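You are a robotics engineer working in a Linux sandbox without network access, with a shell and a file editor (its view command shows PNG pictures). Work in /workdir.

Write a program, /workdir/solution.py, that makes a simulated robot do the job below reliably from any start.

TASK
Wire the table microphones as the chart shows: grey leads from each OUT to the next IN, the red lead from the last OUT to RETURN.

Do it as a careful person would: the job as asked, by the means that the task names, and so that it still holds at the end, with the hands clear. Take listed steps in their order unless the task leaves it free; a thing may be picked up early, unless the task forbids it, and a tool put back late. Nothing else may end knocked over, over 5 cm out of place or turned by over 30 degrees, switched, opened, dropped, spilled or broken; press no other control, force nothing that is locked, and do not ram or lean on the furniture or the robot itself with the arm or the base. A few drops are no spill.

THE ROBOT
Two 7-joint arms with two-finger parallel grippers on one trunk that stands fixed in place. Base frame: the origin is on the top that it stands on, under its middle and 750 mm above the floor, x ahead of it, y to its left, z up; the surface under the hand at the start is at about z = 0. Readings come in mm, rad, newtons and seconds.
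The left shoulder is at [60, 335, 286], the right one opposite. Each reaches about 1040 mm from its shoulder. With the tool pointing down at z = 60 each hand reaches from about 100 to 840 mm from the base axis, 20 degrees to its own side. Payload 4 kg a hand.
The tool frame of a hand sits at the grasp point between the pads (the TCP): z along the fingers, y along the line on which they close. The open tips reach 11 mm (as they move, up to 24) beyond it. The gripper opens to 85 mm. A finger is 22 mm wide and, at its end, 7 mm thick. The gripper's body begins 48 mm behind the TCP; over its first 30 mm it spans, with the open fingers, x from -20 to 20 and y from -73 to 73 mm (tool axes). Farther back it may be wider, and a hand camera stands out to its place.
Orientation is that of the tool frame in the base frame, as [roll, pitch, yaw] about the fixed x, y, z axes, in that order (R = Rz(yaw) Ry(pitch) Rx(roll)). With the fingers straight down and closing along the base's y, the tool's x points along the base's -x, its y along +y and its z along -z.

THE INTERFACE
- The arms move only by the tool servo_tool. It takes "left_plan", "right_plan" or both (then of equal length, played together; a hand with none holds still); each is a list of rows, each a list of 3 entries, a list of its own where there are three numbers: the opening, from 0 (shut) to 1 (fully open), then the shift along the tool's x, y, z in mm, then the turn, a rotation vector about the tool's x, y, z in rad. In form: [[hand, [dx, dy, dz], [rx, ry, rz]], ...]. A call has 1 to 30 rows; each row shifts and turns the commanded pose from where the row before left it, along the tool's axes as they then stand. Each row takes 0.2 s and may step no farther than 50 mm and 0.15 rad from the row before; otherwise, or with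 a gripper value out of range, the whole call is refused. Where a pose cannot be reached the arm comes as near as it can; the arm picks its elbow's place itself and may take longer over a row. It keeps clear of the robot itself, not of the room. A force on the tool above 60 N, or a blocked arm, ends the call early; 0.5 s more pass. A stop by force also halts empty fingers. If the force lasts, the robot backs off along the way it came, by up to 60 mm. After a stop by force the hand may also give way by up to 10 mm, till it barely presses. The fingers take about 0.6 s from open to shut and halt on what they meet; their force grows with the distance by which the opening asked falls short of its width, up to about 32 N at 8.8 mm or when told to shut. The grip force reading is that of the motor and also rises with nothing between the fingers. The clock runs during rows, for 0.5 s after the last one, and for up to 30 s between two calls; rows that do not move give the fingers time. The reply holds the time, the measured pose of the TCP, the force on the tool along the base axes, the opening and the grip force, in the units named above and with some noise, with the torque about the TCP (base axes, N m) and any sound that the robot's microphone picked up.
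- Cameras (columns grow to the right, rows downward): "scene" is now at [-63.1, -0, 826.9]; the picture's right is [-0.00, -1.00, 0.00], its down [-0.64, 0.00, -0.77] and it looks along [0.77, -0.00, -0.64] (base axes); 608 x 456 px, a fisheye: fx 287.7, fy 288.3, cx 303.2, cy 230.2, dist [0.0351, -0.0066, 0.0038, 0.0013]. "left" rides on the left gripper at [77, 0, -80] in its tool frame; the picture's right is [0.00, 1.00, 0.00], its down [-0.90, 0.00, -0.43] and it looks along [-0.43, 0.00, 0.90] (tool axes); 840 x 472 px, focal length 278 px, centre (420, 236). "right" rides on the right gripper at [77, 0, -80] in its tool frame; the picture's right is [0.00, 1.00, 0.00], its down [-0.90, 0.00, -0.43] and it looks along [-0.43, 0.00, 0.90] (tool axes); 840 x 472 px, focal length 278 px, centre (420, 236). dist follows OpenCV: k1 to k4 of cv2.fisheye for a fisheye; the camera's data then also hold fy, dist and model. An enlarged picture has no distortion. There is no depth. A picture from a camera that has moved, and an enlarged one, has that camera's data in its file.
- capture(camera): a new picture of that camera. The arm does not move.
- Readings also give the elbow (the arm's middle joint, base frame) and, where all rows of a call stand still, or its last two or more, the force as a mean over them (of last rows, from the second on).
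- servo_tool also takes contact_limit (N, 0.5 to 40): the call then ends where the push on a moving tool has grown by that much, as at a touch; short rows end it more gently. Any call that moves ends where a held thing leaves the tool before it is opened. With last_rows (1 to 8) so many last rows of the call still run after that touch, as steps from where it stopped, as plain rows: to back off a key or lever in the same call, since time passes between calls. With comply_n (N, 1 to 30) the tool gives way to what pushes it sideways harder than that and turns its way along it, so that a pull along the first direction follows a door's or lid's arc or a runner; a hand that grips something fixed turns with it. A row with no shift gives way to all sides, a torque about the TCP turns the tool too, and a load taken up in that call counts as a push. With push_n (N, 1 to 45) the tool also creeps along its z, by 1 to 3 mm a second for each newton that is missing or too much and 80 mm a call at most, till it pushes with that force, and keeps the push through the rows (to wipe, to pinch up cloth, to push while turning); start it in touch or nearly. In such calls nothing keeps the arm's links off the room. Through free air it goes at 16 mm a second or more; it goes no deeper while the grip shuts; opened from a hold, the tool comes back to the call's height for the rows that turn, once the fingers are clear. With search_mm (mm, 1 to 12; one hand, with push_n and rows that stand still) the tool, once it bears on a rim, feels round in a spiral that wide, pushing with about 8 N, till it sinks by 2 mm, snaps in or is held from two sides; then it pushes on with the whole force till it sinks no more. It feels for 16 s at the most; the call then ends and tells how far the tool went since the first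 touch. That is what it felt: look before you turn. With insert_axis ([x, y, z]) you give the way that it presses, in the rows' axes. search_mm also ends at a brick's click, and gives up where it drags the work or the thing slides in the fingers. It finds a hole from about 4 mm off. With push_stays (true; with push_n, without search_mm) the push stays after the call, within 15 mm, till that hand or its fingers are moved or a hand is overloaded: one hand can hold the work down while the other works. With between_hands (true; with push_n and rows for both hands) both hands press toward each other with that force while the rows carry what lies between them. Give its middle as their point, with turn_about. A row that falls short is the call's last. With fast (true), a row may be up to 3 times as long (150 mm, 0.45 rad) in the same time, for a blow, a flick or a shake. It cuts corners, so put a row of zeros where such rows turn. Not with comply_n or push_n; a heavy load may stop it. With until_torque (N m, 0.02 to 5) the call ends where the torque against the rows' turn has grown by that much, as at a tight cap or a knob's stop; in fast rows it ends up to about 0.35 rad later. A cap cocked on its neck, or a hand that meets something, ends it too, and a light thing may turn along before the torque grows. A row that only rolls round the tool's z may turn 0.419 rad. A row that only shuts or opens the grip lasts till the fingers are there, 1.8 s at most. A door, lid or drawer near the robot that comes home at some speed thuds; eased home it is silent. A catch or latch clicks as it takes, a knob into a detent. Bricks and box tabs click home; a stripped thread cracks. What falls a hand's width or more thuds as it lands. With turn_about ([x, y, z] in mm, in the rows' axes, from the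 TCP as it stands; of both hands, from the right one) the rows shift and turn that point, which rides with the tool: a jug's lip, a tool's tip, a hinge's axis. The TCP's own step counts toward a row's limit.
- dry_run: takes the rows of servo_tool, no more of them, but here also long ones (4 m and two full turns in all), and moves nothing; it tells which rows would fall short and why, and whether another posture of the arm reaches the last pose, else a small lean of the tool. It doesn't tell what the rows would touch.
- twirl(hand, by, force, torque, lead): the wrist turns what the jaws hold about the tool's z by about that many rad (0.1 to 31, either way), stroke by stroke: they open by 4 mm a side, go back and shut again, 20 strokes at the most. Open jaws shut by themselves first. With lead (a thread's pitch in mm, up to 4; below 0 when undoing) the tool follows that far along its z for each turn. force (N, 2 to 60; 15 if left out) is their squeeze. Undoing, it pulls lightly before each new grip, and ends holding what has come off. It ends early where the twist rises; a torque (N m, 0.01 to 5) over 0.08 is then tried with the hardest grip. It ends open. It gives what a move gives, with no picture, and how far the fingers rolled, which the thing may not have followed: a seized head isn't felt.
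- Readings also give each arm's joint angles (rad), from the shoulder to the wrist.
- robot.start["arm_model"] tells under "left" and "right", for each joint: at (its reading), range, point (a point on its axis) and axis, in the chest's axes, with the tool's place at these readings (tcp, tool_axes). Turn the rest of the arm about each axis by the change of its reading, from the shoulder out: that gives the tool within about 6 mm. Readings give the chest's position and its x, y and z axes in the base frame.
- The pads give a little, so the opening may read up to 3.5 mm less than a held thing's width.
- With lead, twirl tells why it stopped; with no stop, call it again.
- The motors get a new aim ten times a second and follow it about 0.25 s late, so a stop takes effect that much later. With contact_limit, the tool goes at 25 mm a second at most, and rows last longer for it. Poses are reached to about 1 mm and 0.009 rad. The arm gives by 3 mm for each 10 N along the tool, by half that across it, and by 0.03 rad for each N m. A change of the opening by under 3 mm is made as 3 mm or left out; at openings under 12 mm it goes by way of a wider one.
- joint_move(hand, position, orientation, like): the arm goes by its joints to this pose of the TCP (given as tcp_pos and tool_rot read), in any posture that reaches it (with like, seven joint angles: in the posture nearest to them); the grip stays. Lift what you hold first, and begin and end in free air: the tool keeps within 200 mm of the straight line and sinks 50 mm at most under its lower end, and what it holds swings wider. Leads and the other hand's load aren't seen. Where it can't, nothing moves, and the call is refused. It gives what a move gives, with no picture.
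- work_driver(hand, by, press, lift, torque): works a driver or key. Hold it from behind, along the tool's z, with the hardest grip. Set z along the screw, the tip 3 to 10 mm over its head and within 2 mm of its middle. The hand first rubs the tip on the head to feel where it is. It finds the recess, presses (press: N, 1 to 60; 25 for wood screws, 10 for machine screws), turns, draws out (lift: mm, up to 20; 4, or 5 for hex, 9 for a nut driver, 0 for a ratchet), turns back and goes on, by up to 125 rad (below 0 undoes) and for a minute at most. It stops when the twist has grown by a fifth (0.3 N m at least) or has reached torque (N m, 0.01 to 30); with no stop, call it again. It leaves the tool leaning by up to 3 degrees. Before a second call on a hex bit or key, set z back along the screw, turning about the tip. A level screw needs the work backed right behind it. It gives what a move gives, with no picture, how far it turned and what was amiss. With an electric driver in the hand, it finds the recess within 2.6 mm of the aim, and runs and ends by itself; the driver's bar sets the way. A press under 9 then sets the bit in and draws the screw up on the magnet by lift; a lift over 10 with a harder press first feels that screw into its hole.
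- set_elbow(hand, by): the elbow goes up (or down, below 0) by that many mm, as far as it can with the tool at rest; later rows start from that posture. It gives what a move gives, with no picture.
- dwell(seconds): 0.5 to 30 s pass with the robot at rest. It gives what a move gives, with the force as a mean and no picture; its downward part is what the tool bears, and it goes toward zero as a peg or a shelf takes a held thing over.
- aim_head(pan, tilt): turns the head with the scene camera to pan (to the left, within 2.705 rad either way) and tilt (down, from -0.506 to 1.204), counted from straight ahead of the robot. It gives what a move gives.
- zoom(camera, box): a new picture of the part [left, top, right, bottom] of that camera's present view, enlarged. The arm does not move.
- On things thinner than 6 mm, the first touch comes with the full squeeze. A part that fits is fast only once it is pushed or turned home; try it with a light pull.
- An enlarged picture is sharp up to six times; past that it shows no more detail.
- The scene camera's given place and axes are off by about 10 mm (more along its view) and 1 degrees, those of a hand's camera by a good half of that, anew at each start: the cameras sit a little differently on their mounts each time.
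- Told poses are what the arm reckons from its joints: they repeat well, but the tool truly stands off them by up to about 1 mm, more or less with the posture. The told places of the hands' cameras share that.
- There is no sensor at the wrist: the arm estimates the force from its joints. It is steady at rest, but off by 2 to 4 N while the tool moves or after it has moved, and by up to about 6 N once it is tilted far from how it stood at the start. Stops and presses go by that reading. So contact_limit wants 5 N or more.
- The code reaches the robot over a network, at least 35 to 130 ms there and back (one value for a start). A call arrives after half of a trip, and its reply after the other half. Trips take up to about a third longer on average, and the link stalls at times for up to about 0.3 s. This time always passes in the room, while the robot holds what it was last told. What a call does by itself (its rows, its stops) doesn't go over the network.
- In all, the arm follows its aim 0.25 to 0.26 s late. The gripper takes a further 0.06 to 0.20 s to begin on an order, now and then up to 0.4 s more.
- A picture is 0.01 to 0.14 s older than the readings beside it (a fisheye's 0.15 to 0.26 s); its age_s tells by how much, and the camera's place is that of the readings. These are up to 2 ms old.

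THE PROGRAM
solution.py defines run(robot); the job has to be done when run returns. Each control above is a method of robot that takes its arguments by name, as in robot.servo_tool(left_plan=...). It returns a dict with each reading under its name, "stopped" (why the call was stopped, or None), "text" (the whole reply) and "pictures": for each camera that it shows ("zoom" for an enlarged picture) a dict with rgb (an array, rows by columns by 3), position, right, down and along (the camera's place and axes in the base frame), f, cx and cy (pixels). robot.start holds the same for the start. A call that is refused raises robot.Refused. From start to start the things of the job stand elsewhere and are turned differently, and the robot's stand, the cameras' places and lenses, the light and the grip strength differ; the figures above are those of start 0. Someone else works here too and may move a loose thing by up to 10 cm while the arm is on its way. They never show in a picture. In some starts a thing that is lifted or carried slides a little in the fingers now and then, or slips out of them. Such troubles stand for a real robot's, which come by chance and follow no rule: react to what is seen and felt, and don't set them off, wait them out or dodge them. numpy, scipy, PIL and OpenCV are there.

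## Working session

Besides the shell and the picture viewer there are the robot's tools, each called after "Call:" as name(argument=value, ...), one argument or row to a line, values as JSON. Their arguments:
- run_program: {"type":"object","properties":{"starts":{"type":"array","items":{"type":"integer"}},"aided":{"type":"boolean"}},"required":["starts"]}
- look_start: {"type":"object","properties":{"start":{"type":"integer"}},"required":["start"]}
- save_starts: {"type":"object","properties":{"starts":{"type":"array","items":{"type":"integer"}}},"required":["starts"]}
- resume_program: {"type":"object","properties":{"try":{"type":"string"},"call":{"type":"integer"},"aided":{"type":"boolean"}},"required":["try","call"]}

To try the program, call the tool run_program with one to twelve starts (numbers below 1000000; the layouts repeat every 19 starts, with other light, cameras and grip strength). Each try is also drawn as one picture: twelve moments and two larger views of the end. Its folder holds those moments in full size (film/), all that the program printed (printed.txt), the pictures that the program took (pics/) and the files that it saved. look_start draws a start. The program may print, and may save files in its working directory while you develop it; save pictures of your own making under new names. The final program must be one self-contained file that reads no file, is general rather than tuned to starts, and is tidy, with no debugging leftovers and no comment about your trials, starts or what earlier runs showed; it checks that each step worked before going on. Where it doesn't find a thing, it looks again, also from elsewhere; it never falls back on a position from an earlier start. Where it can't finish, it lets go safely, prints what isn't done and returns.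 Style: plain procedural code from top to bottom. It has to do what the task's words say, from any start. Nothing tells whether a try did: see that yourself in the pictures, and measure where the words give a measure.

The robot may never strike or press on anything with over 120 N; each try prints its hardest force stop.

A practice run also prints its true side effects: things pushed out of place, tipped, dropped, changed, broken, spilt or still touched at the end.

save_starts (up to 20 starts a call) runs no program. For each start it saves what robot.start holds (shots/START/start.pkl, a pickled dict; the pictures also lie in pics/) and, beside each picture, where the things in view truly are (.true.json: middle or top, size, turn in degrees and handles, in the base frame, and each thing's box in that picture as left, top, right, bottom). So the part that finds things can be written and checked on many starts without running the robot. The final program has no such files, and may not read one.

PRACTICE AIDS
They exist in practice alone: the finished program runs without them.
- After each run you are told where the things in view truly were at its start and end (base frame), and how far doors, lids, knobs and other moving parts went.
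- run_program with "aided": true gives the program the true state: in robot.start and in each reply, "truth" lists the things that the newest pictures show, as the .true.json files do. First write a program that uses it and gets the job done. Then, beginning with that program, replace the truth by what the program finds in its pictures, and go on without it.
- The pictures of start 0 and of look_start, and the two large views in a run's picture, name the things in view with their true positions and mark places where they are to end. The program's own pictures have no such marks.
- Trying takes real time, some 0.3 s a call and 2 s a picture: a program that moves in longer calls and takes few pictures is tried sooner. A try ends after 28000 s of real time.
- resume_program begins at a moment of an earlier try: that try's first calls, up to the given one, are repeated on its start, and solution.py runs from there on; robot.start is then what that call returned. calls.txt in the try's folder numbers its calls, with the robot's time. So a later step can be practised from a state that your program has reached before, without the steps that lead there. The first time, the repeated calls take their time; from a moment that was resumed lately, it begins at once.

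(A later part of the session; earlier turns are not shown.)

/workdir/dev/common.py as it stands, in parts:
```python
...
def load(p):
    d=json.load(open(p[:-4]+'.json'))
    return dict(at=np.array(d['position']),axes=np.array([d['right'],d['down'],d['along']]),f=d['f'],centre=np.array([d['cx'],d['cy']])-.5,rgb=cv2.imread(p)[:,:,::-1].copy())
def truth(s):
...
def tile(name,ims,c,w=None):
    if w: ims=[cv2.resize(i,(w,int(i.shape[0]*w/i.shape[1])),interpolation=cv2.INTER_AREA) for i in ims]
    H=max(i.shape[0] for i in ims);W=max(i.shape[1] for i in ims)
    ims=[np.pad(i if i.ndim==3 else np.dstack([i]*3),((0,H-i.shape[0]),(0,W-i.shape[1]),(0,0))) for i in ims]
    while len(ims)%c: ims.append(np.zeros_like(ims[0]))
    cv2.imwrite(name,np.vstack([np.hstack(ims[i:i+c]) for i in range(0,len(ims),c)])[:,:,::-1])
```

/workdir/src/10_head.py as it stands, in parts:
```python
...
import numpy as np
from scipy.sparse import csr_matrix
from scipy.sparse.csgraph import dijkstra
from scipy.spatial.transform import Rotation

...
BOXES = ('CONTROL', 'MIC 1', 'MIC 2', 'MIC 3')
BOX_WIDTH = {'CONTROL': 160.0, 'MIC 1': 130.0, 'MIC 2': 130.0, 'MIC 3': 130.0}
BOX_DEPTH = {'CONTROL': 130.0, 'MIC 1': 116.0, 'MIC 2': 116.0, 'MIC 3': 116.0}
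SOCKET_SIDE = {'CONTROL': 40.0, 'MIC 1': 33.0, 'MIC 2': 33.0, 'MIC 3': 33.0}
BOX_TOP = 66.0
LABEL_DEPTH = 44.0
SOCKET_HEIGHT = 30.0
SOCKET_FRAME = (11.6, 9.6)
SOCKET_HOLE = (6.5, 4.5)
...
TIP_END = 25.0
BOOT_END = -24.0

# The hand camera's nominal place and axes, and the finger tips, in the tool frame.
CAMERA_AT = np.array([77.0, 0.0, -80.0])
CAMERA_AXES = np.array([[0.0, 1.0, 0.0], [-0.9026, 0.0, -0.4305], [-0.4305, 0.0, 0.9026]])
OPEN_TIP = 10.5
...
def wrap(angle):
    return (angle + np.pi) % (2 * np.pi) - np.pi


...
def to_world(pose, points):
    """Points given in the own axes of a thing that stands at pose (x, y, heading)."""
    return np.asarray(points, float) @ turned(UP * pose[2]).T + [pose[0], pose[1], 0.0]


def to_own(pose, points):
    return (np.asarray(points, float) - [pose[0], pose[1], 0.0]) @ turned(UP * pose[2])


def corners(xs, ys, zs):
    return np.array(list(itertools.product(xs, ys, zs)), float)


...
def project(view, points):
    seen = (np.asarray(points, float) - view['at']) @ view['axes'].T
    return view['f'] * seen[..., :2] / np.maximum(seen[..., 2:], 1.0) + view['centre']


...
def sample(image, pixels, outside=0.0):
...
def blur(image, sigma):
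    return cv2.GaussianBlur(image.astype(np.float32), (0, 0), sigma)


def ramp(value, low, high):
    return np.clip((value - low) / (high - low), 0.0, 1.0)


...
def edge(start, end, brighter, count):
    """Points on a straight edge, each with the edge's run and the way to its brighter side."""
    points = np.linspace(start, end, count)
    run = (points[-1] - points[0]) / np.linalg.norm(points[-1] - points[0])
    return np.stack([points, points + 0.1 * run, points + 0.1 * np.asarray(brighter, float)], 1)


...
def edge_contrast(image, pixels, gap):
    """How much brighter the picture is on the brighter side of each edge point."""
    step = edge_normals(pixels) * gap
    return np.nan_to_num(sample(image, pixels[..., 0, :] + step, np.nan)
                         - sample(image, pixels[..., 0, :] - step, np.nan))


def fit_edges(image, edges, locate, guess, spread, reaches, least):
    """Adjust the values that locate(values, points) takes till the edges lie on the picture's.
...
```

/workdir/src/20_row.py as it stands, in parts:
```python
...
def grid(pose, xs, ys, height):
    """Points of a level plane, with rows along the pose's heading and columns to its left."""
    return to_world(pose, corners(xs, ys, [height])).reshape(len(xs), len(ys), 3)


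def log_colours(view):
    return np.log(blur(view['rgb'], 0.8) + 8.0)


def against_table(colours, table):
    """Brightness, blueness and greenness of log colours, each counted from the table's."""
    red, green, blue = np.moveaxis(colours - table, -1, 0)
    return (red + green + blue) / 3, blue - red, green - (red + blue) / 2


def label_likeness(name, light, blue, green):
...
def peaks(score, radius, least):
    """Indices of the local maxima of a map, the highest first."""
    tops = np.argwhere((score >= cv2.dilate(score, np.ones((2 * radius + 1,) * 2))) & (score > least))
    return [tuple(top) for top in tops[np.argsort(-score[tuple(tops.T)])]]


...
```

```bash
cd /workdir && python - <<'E'
exec(open('/workdir/dev/common.py').read())
ims=[[l['view']['rgb'] for l in pickle.load(open(f'runs/012_start{s}/log.pkl','rb'))['log'] if l['tag']=='survey'][k] for s in (6,10,11,13,15,16) for k in (1,0)]
tile('pics/a.png',ims,2,640)
E
```

```text
(no output)
```

View /workdir/pics/a.png

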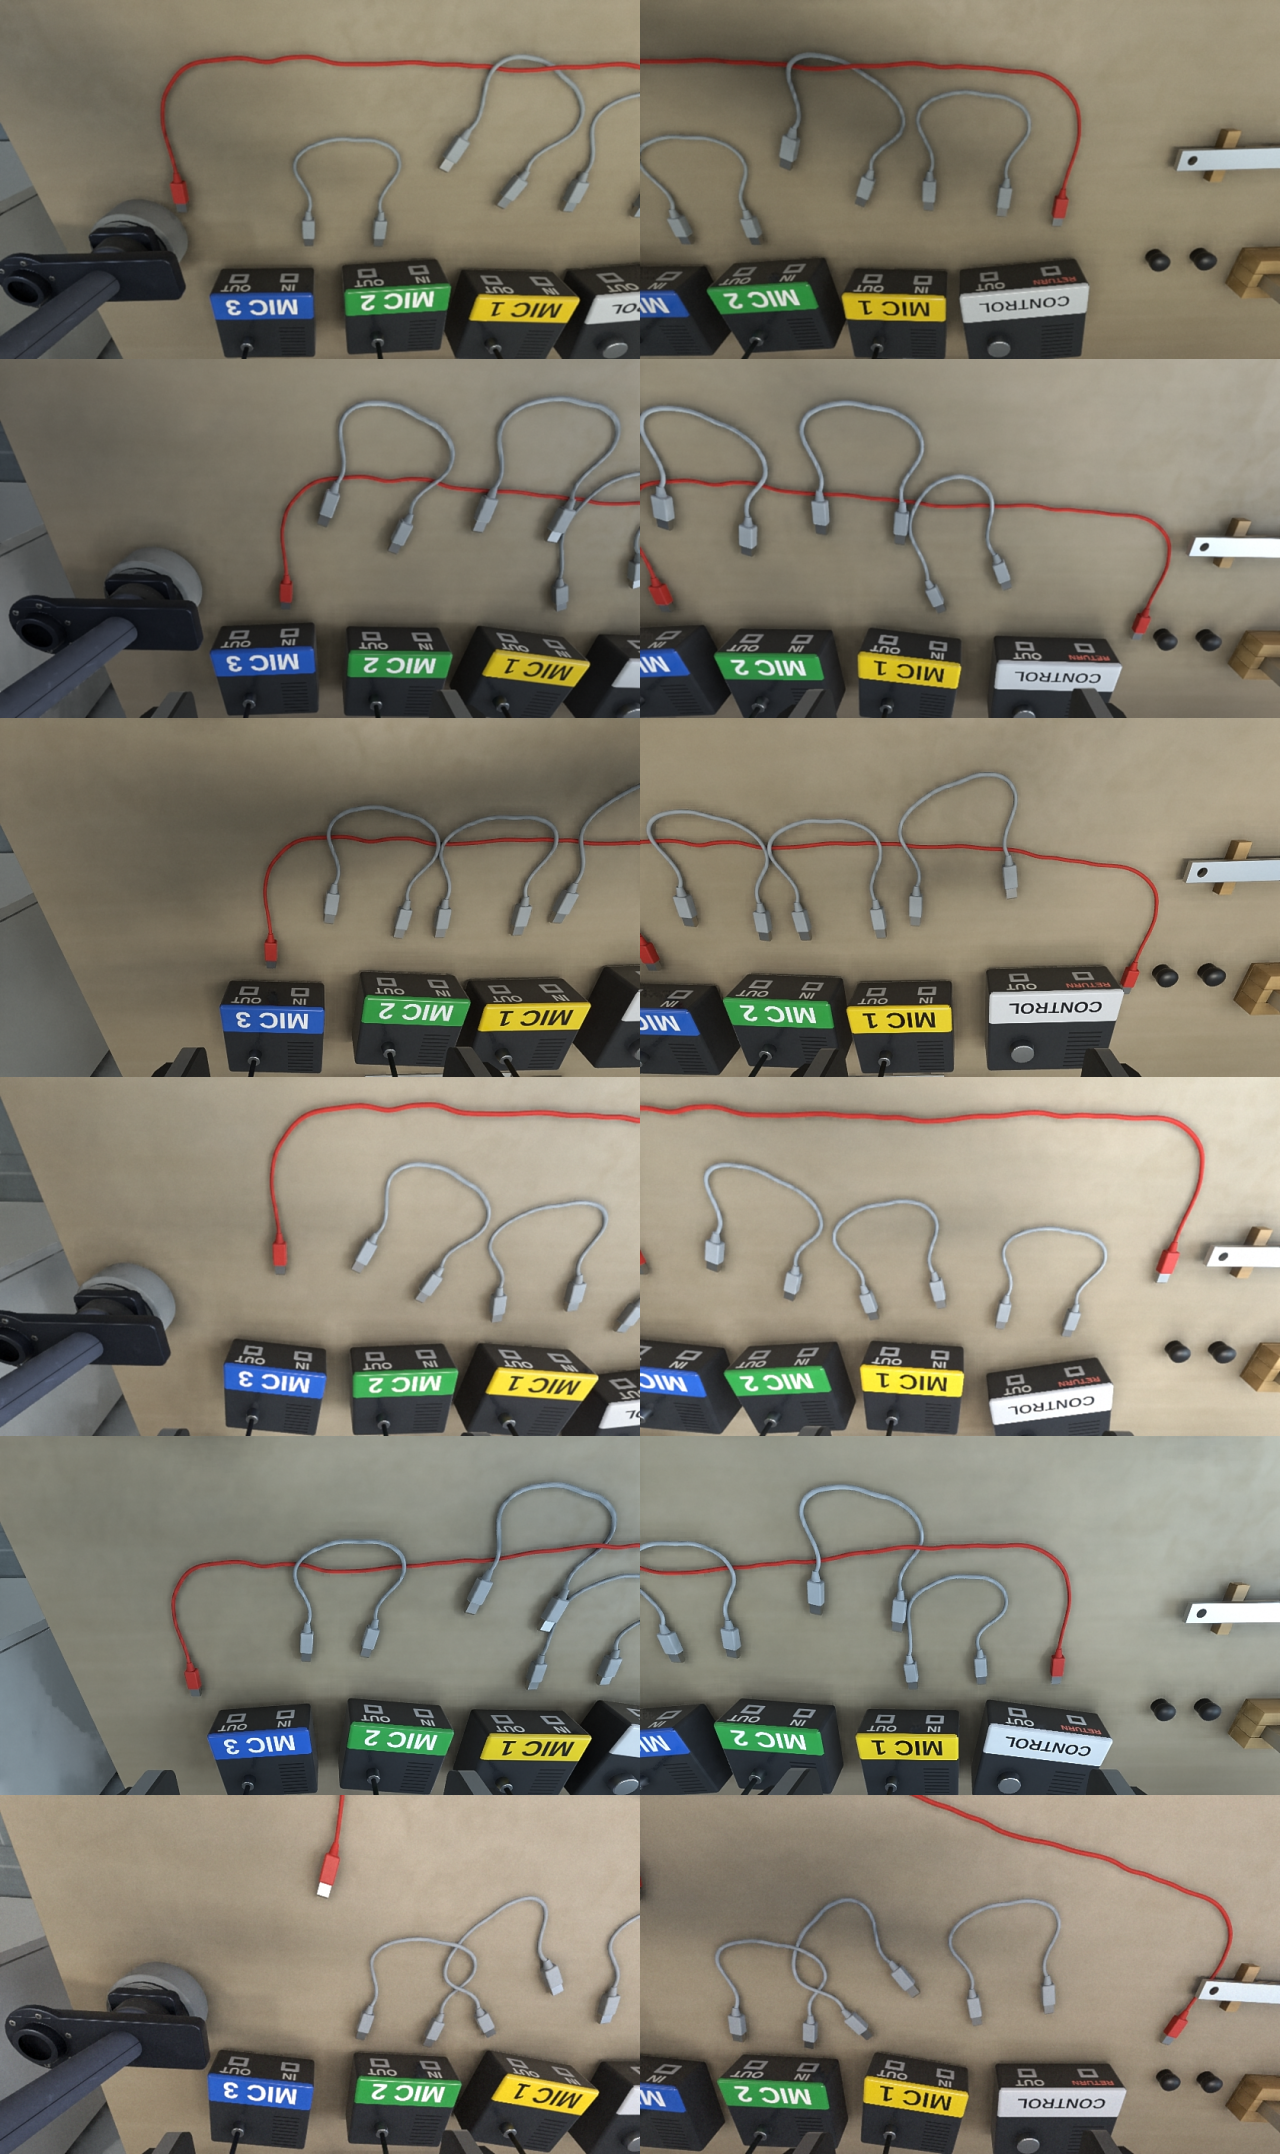

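```bash
cd /workdir && ls src dev runs | tr '\n' ' ' && wc -l src/*.py
```

```text
dev: ba1.py ba2.py base.py c1.py cal.pkl common.py e1.py e2.py e3.py e4.py e5.py e6.py e7.py e8.py g1.py g2.py k1.py pl1.py sheet.py t_fing.py t_row.py t_row2.py  runs: 002_start2 003_start0 004_start0 005_start0 006_start0 007_start0 008_start0 009_start0 009_start1 009_start11 009_start15 009_start2 009_start3 010_start0 010_start1 010_start2 010_start3 010_start4 010_start5 010_start6 010_start7 010_start8 010_start9 011_start0 011_start2 012_start10 012_start11 012_start13 012_start15 012_start16 012_start6  src: 10_head.py 20_row.py 30_move.py   208 src/10_head.py
   53 src/20_row.py
   83 src/30_move.py
  344 total
```

```bash
cd /workdir && cat >> src/20_row.py <<'E'


def match(layers, pattern, angles, cell):
    """For each cell of the maps, the pattern's best score over the angles, and that angle.

    The pattern lists patches: layer, weight, from and to along the heading, from and to on both sides.
    """
    reach = np.ceil(max(np.hypot(max(-patch[2], patch[3]), patch[5]) for patch in pattern) / cell)
    offsets = np.arange(-reach, reach + 1) * cell
    best, best_angle = np.full((2, *layers[0].shape), -np.inf, np.float32)
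    for angle in angles:
        along, aside, _ = np.moveaxis(grid((0, 0, -angle), offsets, offsets, 0), -1, 0)
        kernels = np.zeros((len(layers), *along.shape), np.float32)
        for layer, weight, back, front, inner, outer in pattern:
            inside = np.min([along - back, front - along, np.abs(aside) - inner, outer - np.abs(aside)], 0)
            patch = ramp(inside, -cell / 2, cell / 2)
            kernels[layer] += weight * patch / patch.sum()
        score = sum(cv2.filter2D(np.float32(layer), -1, kernel) for layer, kernel in zip(layers, kernels))
        best_angle[score > best] = angle
        best = np.maximum(best, score)
    return best, best_angle


def table_colour(view, pose):
    """The log colour of the table, from the part before the pose that the view shows."""
    pixels = project(view, grid(pose, np.arange(-250, -10, 4), np.arange(-200, 200, 4), 0))
    return np.nanmedian(sample(log_colours(view), pixels, np.nan).reshape(-1, 3), 0)


def find_box(view, name, guess):
    """A box's pose from its label, with the dark front before it and the dark top behind, or None."""
    points = grid(guess, np.arange(-200, 240, 2), np.arange(-250, 250, 2), BOX_TOP)
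    colours = sample(log_colours(view), project(view, points), np.nan)
    measures = against_table(colours, table_colour(view, guess))
    label, dark = np.nan_to_num([label_likeness(name, *measures), ramp(-measures[0], 0.2, 0.7)])
    side = BOX_WIDTH[name] / 2
    pattern = [(0, 0.4, 0, 8, -1, side), (0, 0.4, LABEL_DEPTH - 8, LABEL_DEPTH, -1, side),
               (0, 0.3, 0, LABEL_DEPTH, side - 10, side), (0, -0.3, 0, LABEL_DEPTH, side + 1, side + 10),
               (0, -0.3, -10, -2, -1, side), (0, -0.3, LABEL_DEPTH + 1, LABEL_DEPTH + 9, -1, side),
               (1, 0.2, -12, -3, -1, side), (1, 0.1, LABEL_DEPTH + 2, LABEL_DEPTH + 12, -1, side)]
    score, angle = match([label, dark], pattern, np.arange(-0.6, 0.61, 0.04), 2.0)
    score -= np.linalg.norm(points[..., :2] - guess[:2], axis=-1) / 1000
    top = np.unravel_index(np.argmax(score), score.shape)
    return np.r_[points[top][:2], guess[2] + angle[top]] if score[top] > 0.6 else None


def socket_edges(side):
    """The outlines of a socket's light frame and of its dark hole, in the box's axes."""
    middle, edges = np.array([0.0, side, SOCKET_HEIGHT]), []
    for (wide, high), outward in ((SOCKET_FRAME, -1), (SOCKET_HOLE, 1)):
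        for sign in (1, -1):
            edges += [edge(middle + [0, 1.5 - wide, sign * high], middle + [0, wide - 1.5, sign * high],
                           [0, 0, sign * outward], 10),
                      edge(middle + [0, sign * wide, 1.5 - high], middle + [0, sign * wide, high - 1.5],
                           [0, sign * outward, 0], 10)]
    return np.concatenate(edges)


def fit_box(view, name, guess):
    """A box's exact pose from its two sockets, or None."""
    def locate(pose, points):
        return project(view, to_world(pose, points))

    light = np.log(blur(view['rgb'].mean(2), 0.8) + 20.0)
    edges = np.concatenate([socket_edges(SOCKET_SIDE[name]), socket_edges(-SOCKET_SIDE[name])])
    scale = view['f'] / np.linalg.norm(view['at'] - to_world(guess, [0, 0, SOCKET_HEIGHT]))
    poses = guess + corners(np.arange(-9, 9.1, 1.5), np.arange(-9, 9.1, 1.5), np.arange(-0.08, 0.09, 0.04))
    contrast = edge_contrast(light, np.stack([locate(pose, edges[::2]) for pose in poses]), 1.5 * scale)
    best = poses[np.argmax(np.clip(contrast, -0.3, 0.6).sum(1))]
    pose, good = fit_edges(light, edges, locate, best, [5, 5, 0.08], (max(2.0, 1.5 * scale), 2.0), 0.12)
    shares = [part.mean() for part in np.split(good, 2)]
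    return pose if max(shares) > 0.6 and min(shares) > 0.15 else None
E
cat > src/25_leads.py <<'E'


# ---------------------------------------------------------------- finding the leads

def lead_likeness(light, blue, green):
    """How much each pixel looks like a grey lead and like the red one."""
    return ramp(blue, 0.08, 0.2) * ramp(light, -0.95, -0.6), ramp(-green, 0.12, 0.3) * ramp(-blue, 0.15, 0.4)


def disc(diameter):
    return cv2.getStructuringElement(cv2.MORPH_ELLIPSE, (diameter, diameter))


def map_table(view, boxes, corner, depth, width):
    """What lies on a part of the table, seen from above at 1 mm a cell. The part begins at the corner's pose."""
    colours = log_colours(view)
    for name, pose in boxes.items():
        side = BOX_WIDTH[name] / 2 + 2
        outline = project(view, to_world(pose, corners([-2, BOX_DEPTH[name]], [-side, side], [0, BOX_TOP])))
        cv2.fillConvexPoly(colours, cv2.convexHull(np.int32(np.clip(outline, -9999, 9999))), (np.nan,) * 3)
    points = grid(corner, np.arange(depth), np.arange(width), LYING_HEIGHT)
    colours = sample(colours, project(view, points), np.nan)
    seen = np.isfinite(colours[..., 0])
    measures = np.nan_to_num(against_table(colours, np.median(colours[seen], 0) if seen.any() else 0.0))
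    grey, red = np.float32(lead_likeness(*measures))
    bare = seen & (np.abs(measures[1]) < 0.14) & (measures[0] > -1.0) & (red < 0.5)
    bulky = cv2.morphologyEx(np.uint8(~bare), cv2.MORPH_OPEN, disc(11))
    wide = cv2.dilate(cv2.morphologyEx(np.uint8(grey > 0.5), cv2.MORPH_OPEN, disc(25)), disc(5))
    return {'corner': corner, 'points': points, 'grey': grey * (1 - wide), 'red': red,
            'taken': np.float32(~bare), 'bulky': np.float32(bulky)}


def on_map(table, layer, points, outside=0.0):
    return sample(table[layer], to_own(table['corner'], points)[..., 1::-1], outside)


def find_plugs(table, colour, angles):
    """Poses of the plugs that lie on the map, the clearest first."""
    pattern = [(0, 1.0, -12, 12, -1, 6), (0, -0.5, -12, 22, 11, 16), (0, 0.3, -28, -15, -1, 2.5),
               (0, -0.3, -26, -18, 6.5, 11), (0, -0.25, 31, 39, -1, 5), (0, -0.1, 17, 25, -1, 7)]
    layer = table[colour] + (0.5 * table['red'] if colour == 'grey' else 0.0)
    score, angle = match([layer], pattern, angles, 1.0)
    score *= blur(table[colour], 4.0) > 0.4
    return [np.r_[table['points'][top][:2], table['corner'][2] + angle[top]] for top in peaks(score, 12, 0.72)]


def follow_cable(table, colour, boot):
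    """The likeliest runs of the cable that leaves a boot (x, y, heading).

    Gives for each step the runs' ends, their costs and the ends of the step before that they come from.
    """
    cable = blur(table[colour], 1.0)
    cable = np.maximum(np.minimum(cable * 1.2, 1.0), 0.6 * table['red' if colour == 'grey' else 'grey'])
    table = {**table, 'cable': cable}
    ends = boot + corners([-2, 0, 2], [-2, 0, 2], np.arange(-0.6, 0.61, 0.2))
    costs, steps = np.zeros(len(ends)), []
    bends = np.array([-0.3, -0.15, -0.05, 0.0, 0.05, 0.15, 0.3])
    for _ in range(int(1.25 * GREY_CABLE / CABLE_STEP)):
        parents = np.repeat(np.arange(len(ends)), len(bends))
        bend = np.tile(bends, len(ends))
        heading = ends[parents, 2] + bend
        ends = np.c_[ends[parents, :2] + CABLE_STEP * np.c_[np.cos(heading), np.sin(heading)], heading]
        costs = costs[parents] + CABLE_STEP * (1 - on_map(table, 'cable', ends * [1, 1, 0])) + 8 * bend ** 2
        ranked = np.argsort(costs)
        cells = np.round(ends[ranked] / [1.5, 1.5, 0.15]) @ [1e7, 1e3, 1]
        kept = ranked[np.sort(np.unique(cells, return_index=True)[1])[:2500]]
        ends, costs = ends[kept], costs[kept]
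        steps.append((ends, costs, parents[kept]))
    return steps


def cable_run(steps, count, index=0):
    """The poses along one of the runs of so many steps."""
    run = []
    for ends, _, parents in reversed(steps[:count]):
        run.insert(0, ends[index])
        index = parents[index]
    return np.array(run)


def link_cost(steps, plug):
    """How unlikely it is that a followed grey cable ends at this plug, after its known length."""
    boot = to_world(plug, [BOOT_END, 0, 0])[:2]
    return min((costs + np.maximum(np.linalg.norm(ends[:, :2] - boot, axis=1) - 4, 0)
                + 10 * np.maximum(np.abs(wrap(ends[:, 2] - plug[2])) - 0.5, 0)).min()
               + 0.4 * max(abs((number + 1) * CABLE_STEP - GREY_CABLE) - 15, 0)
               for number, (ends, costs, _) in enumerate(steps))
E
python - <<'E'
s=open('/workdir/src/10_head.py').read()
s=s.replace("BOOT_END = -24.0\n","BOOT_END = -24.0\nLYING_HEIGHT = 5.5\nGREY_CABLE = 230.0\nCABLE_STEP = 3.0\n")
s=s.replace("from scipy.sparse import csr_matrix\nfrom scipy.sparse.csgraph import dijkstra\n","")
open('/workdir/src/10_head.py','w').write(s)
E
cat > dev/t_sur.py <<'E'
exec(open('/workdir/dev/common.py').read())
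import time
ims=[]
for f in sorted(glob.glob('runs/01[12]_start*/log.pkl')):
    s=int(f.split('start')[1].split('/')[0]); D=pickle.load(open(f,'rb')); B,P=truth(s)
    V=[l['view'] for l in D['log'] if l['tag']=='survey']
    boxes=dict(D['boxes']); out=[]; t0=time.time()
    for n,v in zip(BOXES,(V[0],V[0],V[1],V[1])):
        b=find_box(v,n,boxes[n])
        if b is None: out.append('none'); continue
        c=fit_box(v,n,b); boxes[n]=b if c is None else c
        ref=B.get(n,boxes[n])
        g=lambda b:'None' if b is None else '%.0f,%.0f,%.0f'%(*to_own(ref,[*b[:2],0])[:2],np.degrees(wrap(b[2]-ref[2])))
        out.append(g(b)+'/'+g(c))
    print(s,*out,round(time.time()-t0,1))
    for v,side in zip(V[:2],(170,-170)):
        corner=np.r_[to_world(D['row'],[-340,side-340,0])[:2],D['row'][2]]
        T=map_table(v,boxes,corner,420,680)
        im=np.uint8(np.dstack([T['red']*255,T['grey']*200,T['bulky']*160+T['taken']*60]))
        errs=[]
        for col in('grey','red'):
            Q=find_plugs(T,col,np.arange(-np.pi,np.pi,np.pi/18))
            for q in Q:
                t=min((p for c,p in P if c==col),key=lambda p:np.linalg.norm(p[:2]-q[:2]))
                errs.append('%.0f,%.0f,%.0f'%(*(to_own(t,[*q[:2],0])[:2]),np.degrees(wrap(q[2]-t[2]))))
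                a=to_own(corner,to_world(q,[[0,0,0],[35,0,0]]))[:,1::-1].astype(int)
                cv2.arrowedLine(im,tuple(a[0]),tuple(a[1]),(255,255,255),1)
            if col=='grey':
                L=[]
                for i,q in enumerate(Q):
                    st=follow_cable(T,'grey',np.r_[to_world(q,[BOOT_END,0,0])[:2],q[2]+np.pi])
                    cs=sorted(round(link_cost(st,p)) for j,p in enumerate(Q) if j!=i)
                    L.append(cs[:2])
                    for p in cable_run(st,72): cv2.circle(im,tuple(to_own(corner,[*p[:2],0])[1::-1].astype(int)),0,(255,0,255))
        print('   ',*errs,L,round(time.time()-t0,1))
        ims.append(im)
tile('pics/a.png',ims,4,480)
E
python dev/t_sur.py
```

```text
0 -0,-1,1/0,0,0 -1,-1,1/2,-0,0 -2,-1,0/1,0,0 -3,2,-0/1,0,-0 1.6
    7,0,-5 7,-0,-5 3,-2,-2 4,-1,-2 -27,235,-15 -25,0,-13 -40,0,178 -41,0,178 -42,1,175 1,2,-3 [[9, 17], [18, 37], [14, 36], [14, 36], [323, 325], [197, 207], [9, 28], [77, 77], [83, 86]] 7.0
    5,-0,-3 5,-0,-3 6,-0,-2 4,3,5 160,-258,-53 4,-0,-2 132,-227,137 26,-193,117 61,-274,-3 -87,-268,177 -43,-1,178 2,-1,-3 [[17, 138], [17, 193], [17, 37], [48, 63], [87, 135], [17, 84], [87, 169], [127, 165], [44, 128], [45, 52], [37, 43]] 13.4
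2 -3,1,-1/-2,1,0 -5,3,1/-2,1,0 -5,0,0/-3,1,-0 -5,4,-1/-2,1,-0 1.6
    5,1,-3 5,2,-3 2,1,-3 2,0,-1 8,1,7 60,126,-33 216,140,-113 -1,1,-3 [[23, 82], [23, 58], [19, 89], [199, 274], [18, 111], [233, 275], [275, 377]] 5.8
    3,4,7 2,2,-1 3,3,-1 10,4,7 -111,30,-93 -16,2,-163 -97,-3,-63 -109,-16,87 -43,1,179 -72,10,157 -47,1,177 -42,2,179 -2,1,-3 [[18, 26], [15, 36], [15, 38], [18, 18], [28, 28], [22, 33], [17, 23], [30, 71], [85, 100], [27, 39], [27, 28], [85, 149]] 12.8
10 -2,-1,0/-0,0,0 -4,-0,0/-1,0,0 -4,0,-1/-1,1,0 -3,1,-0/0,0,0 1.5
    6,-0,-1 4,-1,-1 4,-1,1 7,-1,-0 -4,3,170 57,226,-21 79,278,-21 -25,1,-0 -61,-5,-160 -75,-12,-160 -46,-1,30 -53,-63,50 -65,-76,-130 -41,-0,180 0,2,5 [[13, 15], [15, 46], [5, 28], [37, 65], [23, 38], [137, 323], [136, 379], [5, 33], [75, 76], [54, 66], [24, 26], [33, 49], [44, 49], [46, 82]] 9.7
    4,0,-0 3,1,1 5,4,9 6,2,-0 152,-209,130 63,-328,10 10,4,20 -73,9,160 -59,55,-90 -42,7,169 2,2,5 [[17, 59], [17, 90], [32, 33], [20, 26], [246, 364], [245, 385], [20, 48], [32, 48], [163, 178], [84, 174]] 15.5
11 -1,1,1/-0,1,1 -3,2,1/1,1,-0 -4,1,1/-1,2,0 -3,3,-0/-1,1,-0 1.6
    6,1,1 6,0,-3 6,-1,-4 4,0,-0 4,-0,-2 4,2,8 30,238,111 35,211,-99 33,260,111 -73,-17,20 -3,4,4 [[18, 53], [16, 16], [18, 31], [14, 16], [16, 17], [13, 14], [22, 32], [22, 31], [23, 24], [12, 81]] 7.3
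    4,1,-2 4,2,-2 2,2,-0 3,4,7 2,4,6 -17,-358,-172 18,-351,18 102,-340,178 160,-332,168 -84,-14,150 -117,6,136 -100,-10,-44 2,2,4 [[14, 18], [19, 20], [14, 17], [17, 19], [31, 33], [34, 56], [93, 214], [81, 208], [29, 47], [65, 75], [43, 44], [106, 174]] 13.9
13 -2,1,0/0,0,0 -4,3,-0/-1,2,0 -3,1,1/-0,2,1 -3,3,-0/-1,3,-1 1.5
    5,3,-1 4,3,-1 4,6,8 5,3,-2 3,3,-4 0,4,-5 -107,151,-72 -46,5,-175 -68,-3,-155 -0,5,1 [[15, 29], [16, 34], [18, 85], [18, 144], [15, 27], [14, 34], [210, 292], [54, 78], [55, 69]] 6.8
    4,4,5 2,5,6 6,7,9 6,9,9 170,-275,135 45,-370,15 -43,5,179 -73,15,159 -109,-12,89 1,3,1 [[16, 33], [16, 29], [18, 26], [18, 29], [266, 431], [266, 439], [82, 110], [71, 88], [29, 44]] 11.9
15 1,2,-1/1,2,0 -2,1,1/2,2,-0 -2,1,1/0,2,1 -1,3,1/2,2,0 1.5
    7,2,-2 6,0,-4 5,2,4 5,1,3 -1,4,172 -40,0,-176 3,4,8 [[17, 61], [17, 22], [69, 85], [105, 108], [29, 77], [85, 147]] 4.9
    5,2,3 6,2,4 4,3,4 3,6,8 -3,2,2 -44,38,132 -46,0,-178 -41,-0,-176 -111,-25,92 -73,-14,-156 -104,7,-76 -41,1,-176 -93,7,52 -39,1,-177 4,2,1 [[17, 37], [18, 39], [15, 18], [7, 27], [17, 28], [46, 55], [22, 38], [16, 18], [16, 17], [16, 29], [6, 15], [84, 91], [18, 18], [85, 90]] 12.4
16 -2,-1,1/-2,0,0 -5,1,1/-3,1,-0 -5,-1,-1/-2,-0,0 -2,0,1/0,0,0 1.5
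    4,2,-0 2,-0,-5 2,0,-5 3,2,-0 3,-0,-5 1,-1,-6 27,191,-20 -106,-15,95 -52,-0,35 -64,1,-105 -71,14,155 -43,3,175 -47,1,-176 -107,-15,95 -76,-11,-156 -3,3,6 [[17, 69], [9, 15], [5, 15], [18, 124], [9, 14], [9, 11], [208, 275], [14, 16], [4, 10], [14, 26], [45, 59], [45, 55], [13, 26], [9, 27], [15, 44]] 9.6
    3,1,4 5,2,5 2,2,5 166,-336,-46 6,2,5 -92,-395,-6 12,-281,114 116,-291,144 -140,-87,-6 110,-313,-56 -106,-20,-25 -2,-2,-4 [[16, 18], [9, 17], [10, 17], [51, 62], [17, 19], [244, 324], [124, 168], [44, 80], [247, 249], [30, 54], [27, 97]] 15.7
6 2,-1,-0/2,-1,-0 -2,-0,-0/2,-2,0 1,-2,-0/2,-1,-0 -2,1,-1/0,0,0 1.5
    6,1,5 6,-2,-5 6,-2,-5 6,-1,-5 4,-3,-0 -60,198,5 -41,-0,-175 -70,-12,-155 -42,-1,-175 67,292,-85 -41,0,175 -38,-1,180 -113,-31,-105 -42,-0,175 3,-0,2 [[15, 18], [15, 35], [22, 31], [22, 31], [88, 121], [278, 287], [52, 66], [54, 64], [81, 84], [278, 412], [84, 86], [74, 101], [44, 58], [84, 96]] 9.5
    8,-2,-0 7,2,5 8,-1,-0 7,2,5 7,1,5 -6,-252,-100 109,-297,130 4,-1,2 [[18, 77], [21, 32], [17, 135], [22, 42], [44, 117], [178, 291], [233, 423]] 13.6
```

View /workdir/pics/a.png

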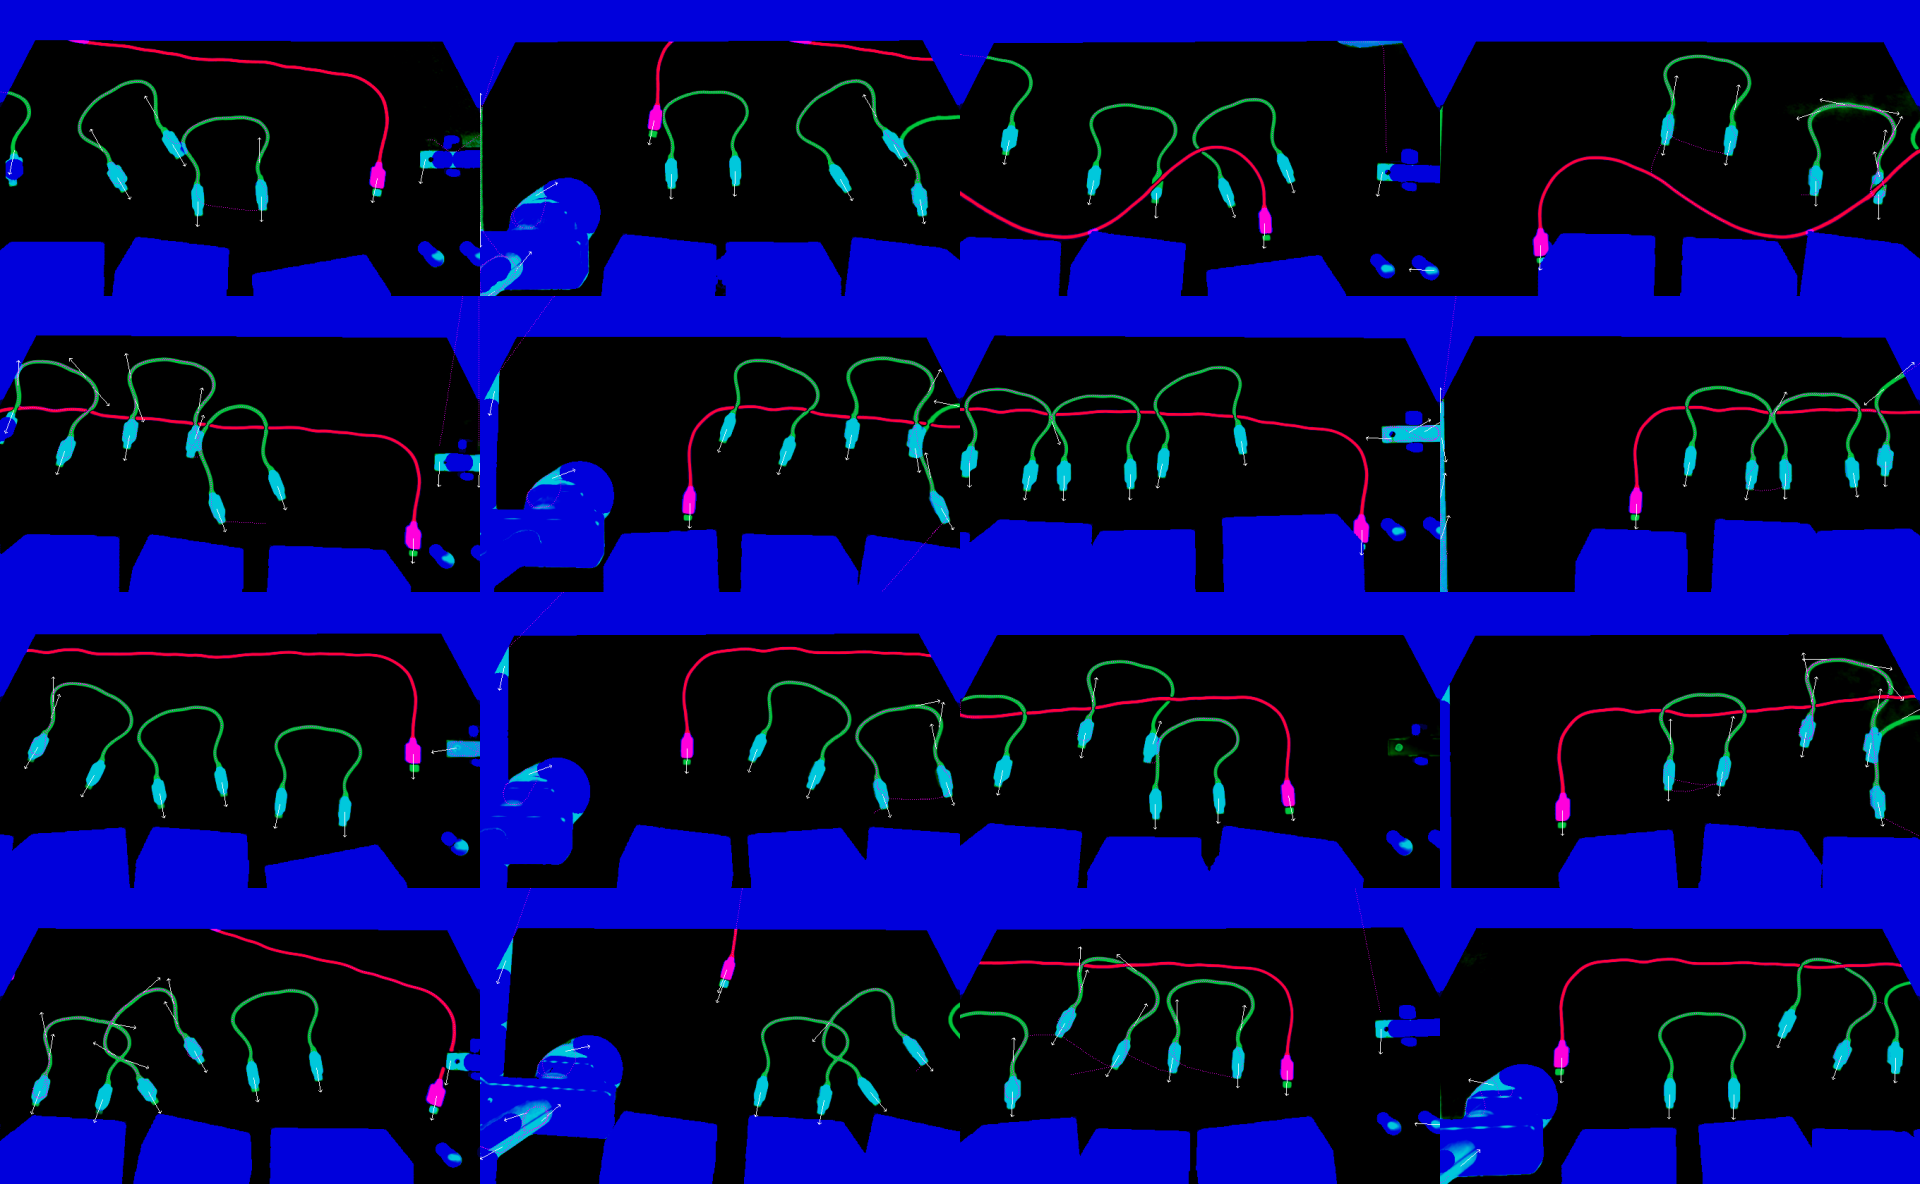

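```bash
cd /workdir && python - <<'E'
s=open('src/25_leads.py').read()
s=s.replace("return ramp(blue, 0.08, 0.2) * ramp(light, -0.95, -0.6), ramp(-green, 0.12, 0.3) * ramp(-blue, 0.15, 0.4)",
"return ramp(blue, 0.07, 0.22) * ramp(light, -0.95, -0.6), ramp(-green, 0.15, 0.4) * ramp(-blue, 0.2, 0.6)")
a=s.index("    bare = seen &"); b=s.index("def on_map")
s=s[:a]+'''    taken = ~seen | (np.abs(measures[1]) > 0.14) | (measures[0] < -1.0) | (measures[0] > 0.6)
    bulky, wide = [cv2.morphologyEx(np.uint8(taken), cv2.MORPH_OPEN, disc(size)) for size in (11, 33)]
    return {'corner': corner, 'points': points, 'grey': grey * (1 - wide), 'red': red,
            'taken': np.float32(taken & seen), 'bulky': np.float32(bulky)}


'''+s[b:]
a=s.index("def find_plugs"); b=s.index("def follow_cable")
s=s[:a]+'''def find_plugs(table, colour, angles):
    """Poses of the plugs that lie on the map, the clearest first: a body, its shoulders, a boot and a cable."""
    pattern = [(0, 0.5, -12, 12, -1, 6), (0, 0.5, -14, -4, 3, 7), (0, 0.2, -28, -15, -1, 2.5),
               (0, -0.4, -27, -19, 6, 11), (0, -0.2, 31, 39, -1, 5), (1, -0.4, -12, 22, 13, 18)]
    layer = np.minimum(table[colour] + (0.7 * table['red'] if colour == 'grey' else 0.0), 1.0)
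    score, angle = match([layer, table['taken']], pattern, angles, 1.0)
    score *= (blur(table[colour], 5.0) > 0.3) & (blur(table['bulky'], 4.0) > 0.7)
    plugs = [np.r_[table['points'][top][:2], table['corner'][2] + angle[top]] for top in peaks(score, 14, 0.75)]
    return [plug for plug in plugs if has_cable(table, colour, plug)]


def has_cable(table, colour, plug):
    steps = follow_cable(table, colour, boot_of(plug), 36)
    thick = on_map(table, 'bulky', cable_run(steps, len(steps)) * [1, 1, 0], 1.0)
    return steps[-1][1][0] < 14 and thick.mean() < 0.7


def boot_of(plug):
    """Where the cable leaves a plug, and its heading there."""
    return np.r_[to_world(plug, [BOOT_END, 0, 0])[:2], plug[2] + np.pi]


'''+s[b:]
s=s.replace("def follow_cable(table, colour, boot):","def follow_cable(table, colour, boot, length):").replace("range(int(1.25 * GREY_CABLE / CABLE_STEP))","range(int(length / CABLE_STEP))")
s=s.replace("    boot = to_world(plug, [BOOT_END, 0, 0])[:2]\n","    boot = boot_of(plug)[:2]\n")
open('src/25_leads.py','w').write(s)
s=open('dev/t_sur.py').read()
s=s.replace("np.r_[to_world(q,[BOOT_END,0,0])[:2],q[2]+np.pi])","boot_of(q),290)")
s=s.replace("L.append(cs[:2])","""p=min((p for p in Q if p is not q),key=lambda p:link_cost(st,p))
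                    ln=3+3*int(np.argmin([(c+np.linalg.norm(e[:,:2]-boot_of(p)[:2],axis=1)).min() for e,c,_ in st]))
                    L.append(cs[:2]+[ln])""")
s=s.replace("    print(s,*out,round(time.time()-t0,1))\n","").replace("print('   ',","print(s,").replace(",L,round(time.time()-t0,1))",",str(L).replace(' ',''))")
open('dev/t_sur.py','w').write(s)
E
python dev/t_sur.py
```

```text
0 3,-1,-5 2,-1,-2 2,-1,-3 4,2,5 4,-1,-2 1,1,-3 [[14,64,273],[14,86,270],[187,247,51],[15,28,270],[14,98,270]]
0 4,-0,-2 3,-1,-3 4,-0,-3 4,4,5 3,-0,-2 2,-0,-3 [[16,91,276],[15,136,270],[15,191,276],[64,89,90],[15,96,273]]
2 1,0,-3 1,0,-1 2,1,-3 3,2,-3 0,2,-3 [[87,151,219],[198,352,3],[22,168,276],[22,140,273]]
2 0,4,7 1,2,-1 -0,2,-1 -9,-0,-3 -1,2,-3 [[10,166,258],[13,200,270],[12,137,270],[9,109,261]]
10 2,0,-1 3,-1,1 3,-0,-1 3,3,10 -2,-0,-0 4,0,-0 1,2,5 [[14,59,273],[22,94,270],[13,24,273],[12,22,267],[11,90,264],[22,67,267]]
10 3,1,1 4,0,-0 2,5,9 -3,2,-0 1,5,10 2,0,-5 [[17,92,279],[17,57,273],[57,86,96],[12,92,267],[12,98,267]]
11 3,1,1 3,-0,-2 4,-1,-3 3,0,-0 4,-1,-4 2,4,8 0,4,4 [[16,47,276],[14,16,270],[15,15,270],[12,15,270],[16,32,273],[13,14,270]]
11 1,1,-2 1,4,7 1,2,-0 2,4,8 0,5,6 2,1,4 [[13,16,270],[15,17,270],[13,16,270],[16,18,276],[32,34,279]]
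13 0,4,-5 3,4,-1 4,2,-1 -0,5,6 2,7,8 3,3,-2 -0,4,1 [[13,34,267],[14,35,270],[15,27,270],[14,27,267],[15,85,276],[17,145,276]]
13 1,6,6 1,5,5 2,5,-1 2,9,9 1,3,1 [[15,28,273],[14,36,267],[16,37,276],[15,27,270]]
15 4,2,3 4,2,-2 4,-1,-6 4,3,6 3,2,2 4,4,8 [[112,203,117],[15,69,273],[18,82,267],[15,19,273],[19,20,270]]
15 3,2,3 2,3,4 1,6,8 3,2,4 -2,2,2 5,2,1 [[15,112,273],[16,78,261],[66,77,81],[14,81,270],[16,135,270]]
16 2,-1,-5 1,-0,-5 2,2,-0 -1,2,5 -2,-1,-6 1,1,-0 -2,2,6 [[11,14,75],[14,14,267],[17,70,276],[10,13,78],[12,13,264],[16,131,273]]
16 2,1,4 1,3,5 0,3,5 3,2,5 -0,-2,-4 [[16,16,267],[11,15,81],[15,16,261],[10,16,81]]
6 3,-1,-5 4,1,5 4,-2,-5 3,-2,-0 2,1,5 3,-0,2 [[18,30,270],[14,33,267],[13,44,270],[138,205,69],[20,33,267]]
6 6,-2,-0 6,-1,-0 6,2,5 5,2,5 6,1,5 4,-1,2 [[15,79,276],[15,137,276],[20,32,270],[21,46,270],[46,119,132]]
```

```bash
cd /workdir && sed -i 's/GREY_CABLE = 230.0/GREY_CABLE = 270.0/' src/10_head.py && python - <<'E'
s=open('src/25_leads.py').read()
s=s.replace("+ 0.4 * max(abs((number + 1) * CABLE_STEP - GREY_CABLE) - 15, 0)","+ 0.5 * max(abs((number + 1) * CABLE_STEP - GREY_CABLE) - 10, 0)")
s=s.replace('''    cable = blur(table[colour], 1.0)
    cable = np.maximum(np.minimum(cable * 1.2, 1.0), 0.6 * table['red' if colour == 'grey' else 'grey'])
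    table = {**table, 'cable': cable}
''','''    crossing = cv2.dilate(table['red' if colour == 'grey' else 'grey'], disc(3))
    table = {**table, 'cable': np.maximum(table[colour] * table['crest'], 0.65 * crossing)}
''')
s=s.replace("    return {'corner': corner,","""    tint = blur(np.abs(measures[1]), 1.0)
    crest = ramp(tint / np.maximum(cv2.dilate(tint, disc(5)), 0.01), 0.6, 0.92)
    return {'corner': corner,""").replace("'red': red,\n","'red': red, 'crest': np.float32(crest),\n")
s=s.replace("+ 8 * bend ** 2","+ 5 * bend ** 2")
open('src/25_leads.py','w').write(s)
s=open('dev/t_sur.py').read()
s=s.replace("print(s,*errs,","print(s,len(errs),").replace("290)","310)").replace("cs[:2]+[ln]","cs[:2]")
open('dev/t_sur.py','w').write(s)
E
python dev/t_sur.py
```

```text
0 6 [[5,66],[5,62],[222,281],[5,23],[5,114]]
0 6 [[5,67],[6,135],[6,226],[68,100],[5,113]]
2 5 [[87,167],[234,387],[10,177],[10,123]]
2 5 [[4,198],[5,215],[5,124],[5,129]]
10 7 [[4,65],[15,110],[4,46],[4,44],[4,66],[17,55]]
10 6 [[7,109],[7,45],[67,95],[4,68],[4,84]]
11 7 [[8,32],[6,6],[6,6],[4,7],[9,17],[5,6]]
11 6 [[8,8],[6,7],[7,7],[6,8],[17,18]]
13 7 [[5,22],[5,22],[5,21],[5,21],[5,96],[5,179]]
13 5 [[5,20],[5,24],[4,25],[4,20]]
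15 6 [[121,212],[5,60],[12,61],[5,40],[11,42]]
15 6 [[6,120],[10,58],[55,104],[6,62],[9,124]]
16 7 [[5,12],[4,10],[5,90],[5,10],[5,13],[5,165]]
16 6 [[5,12],[5,11],[5,11],[5,12],[286,336]]
6 6 [[13,28],[5,23],[4,75],[170,238],[14,23]]
6 6 [[5,101],[5,169],[15,29],[15,76],[76,143]]
```

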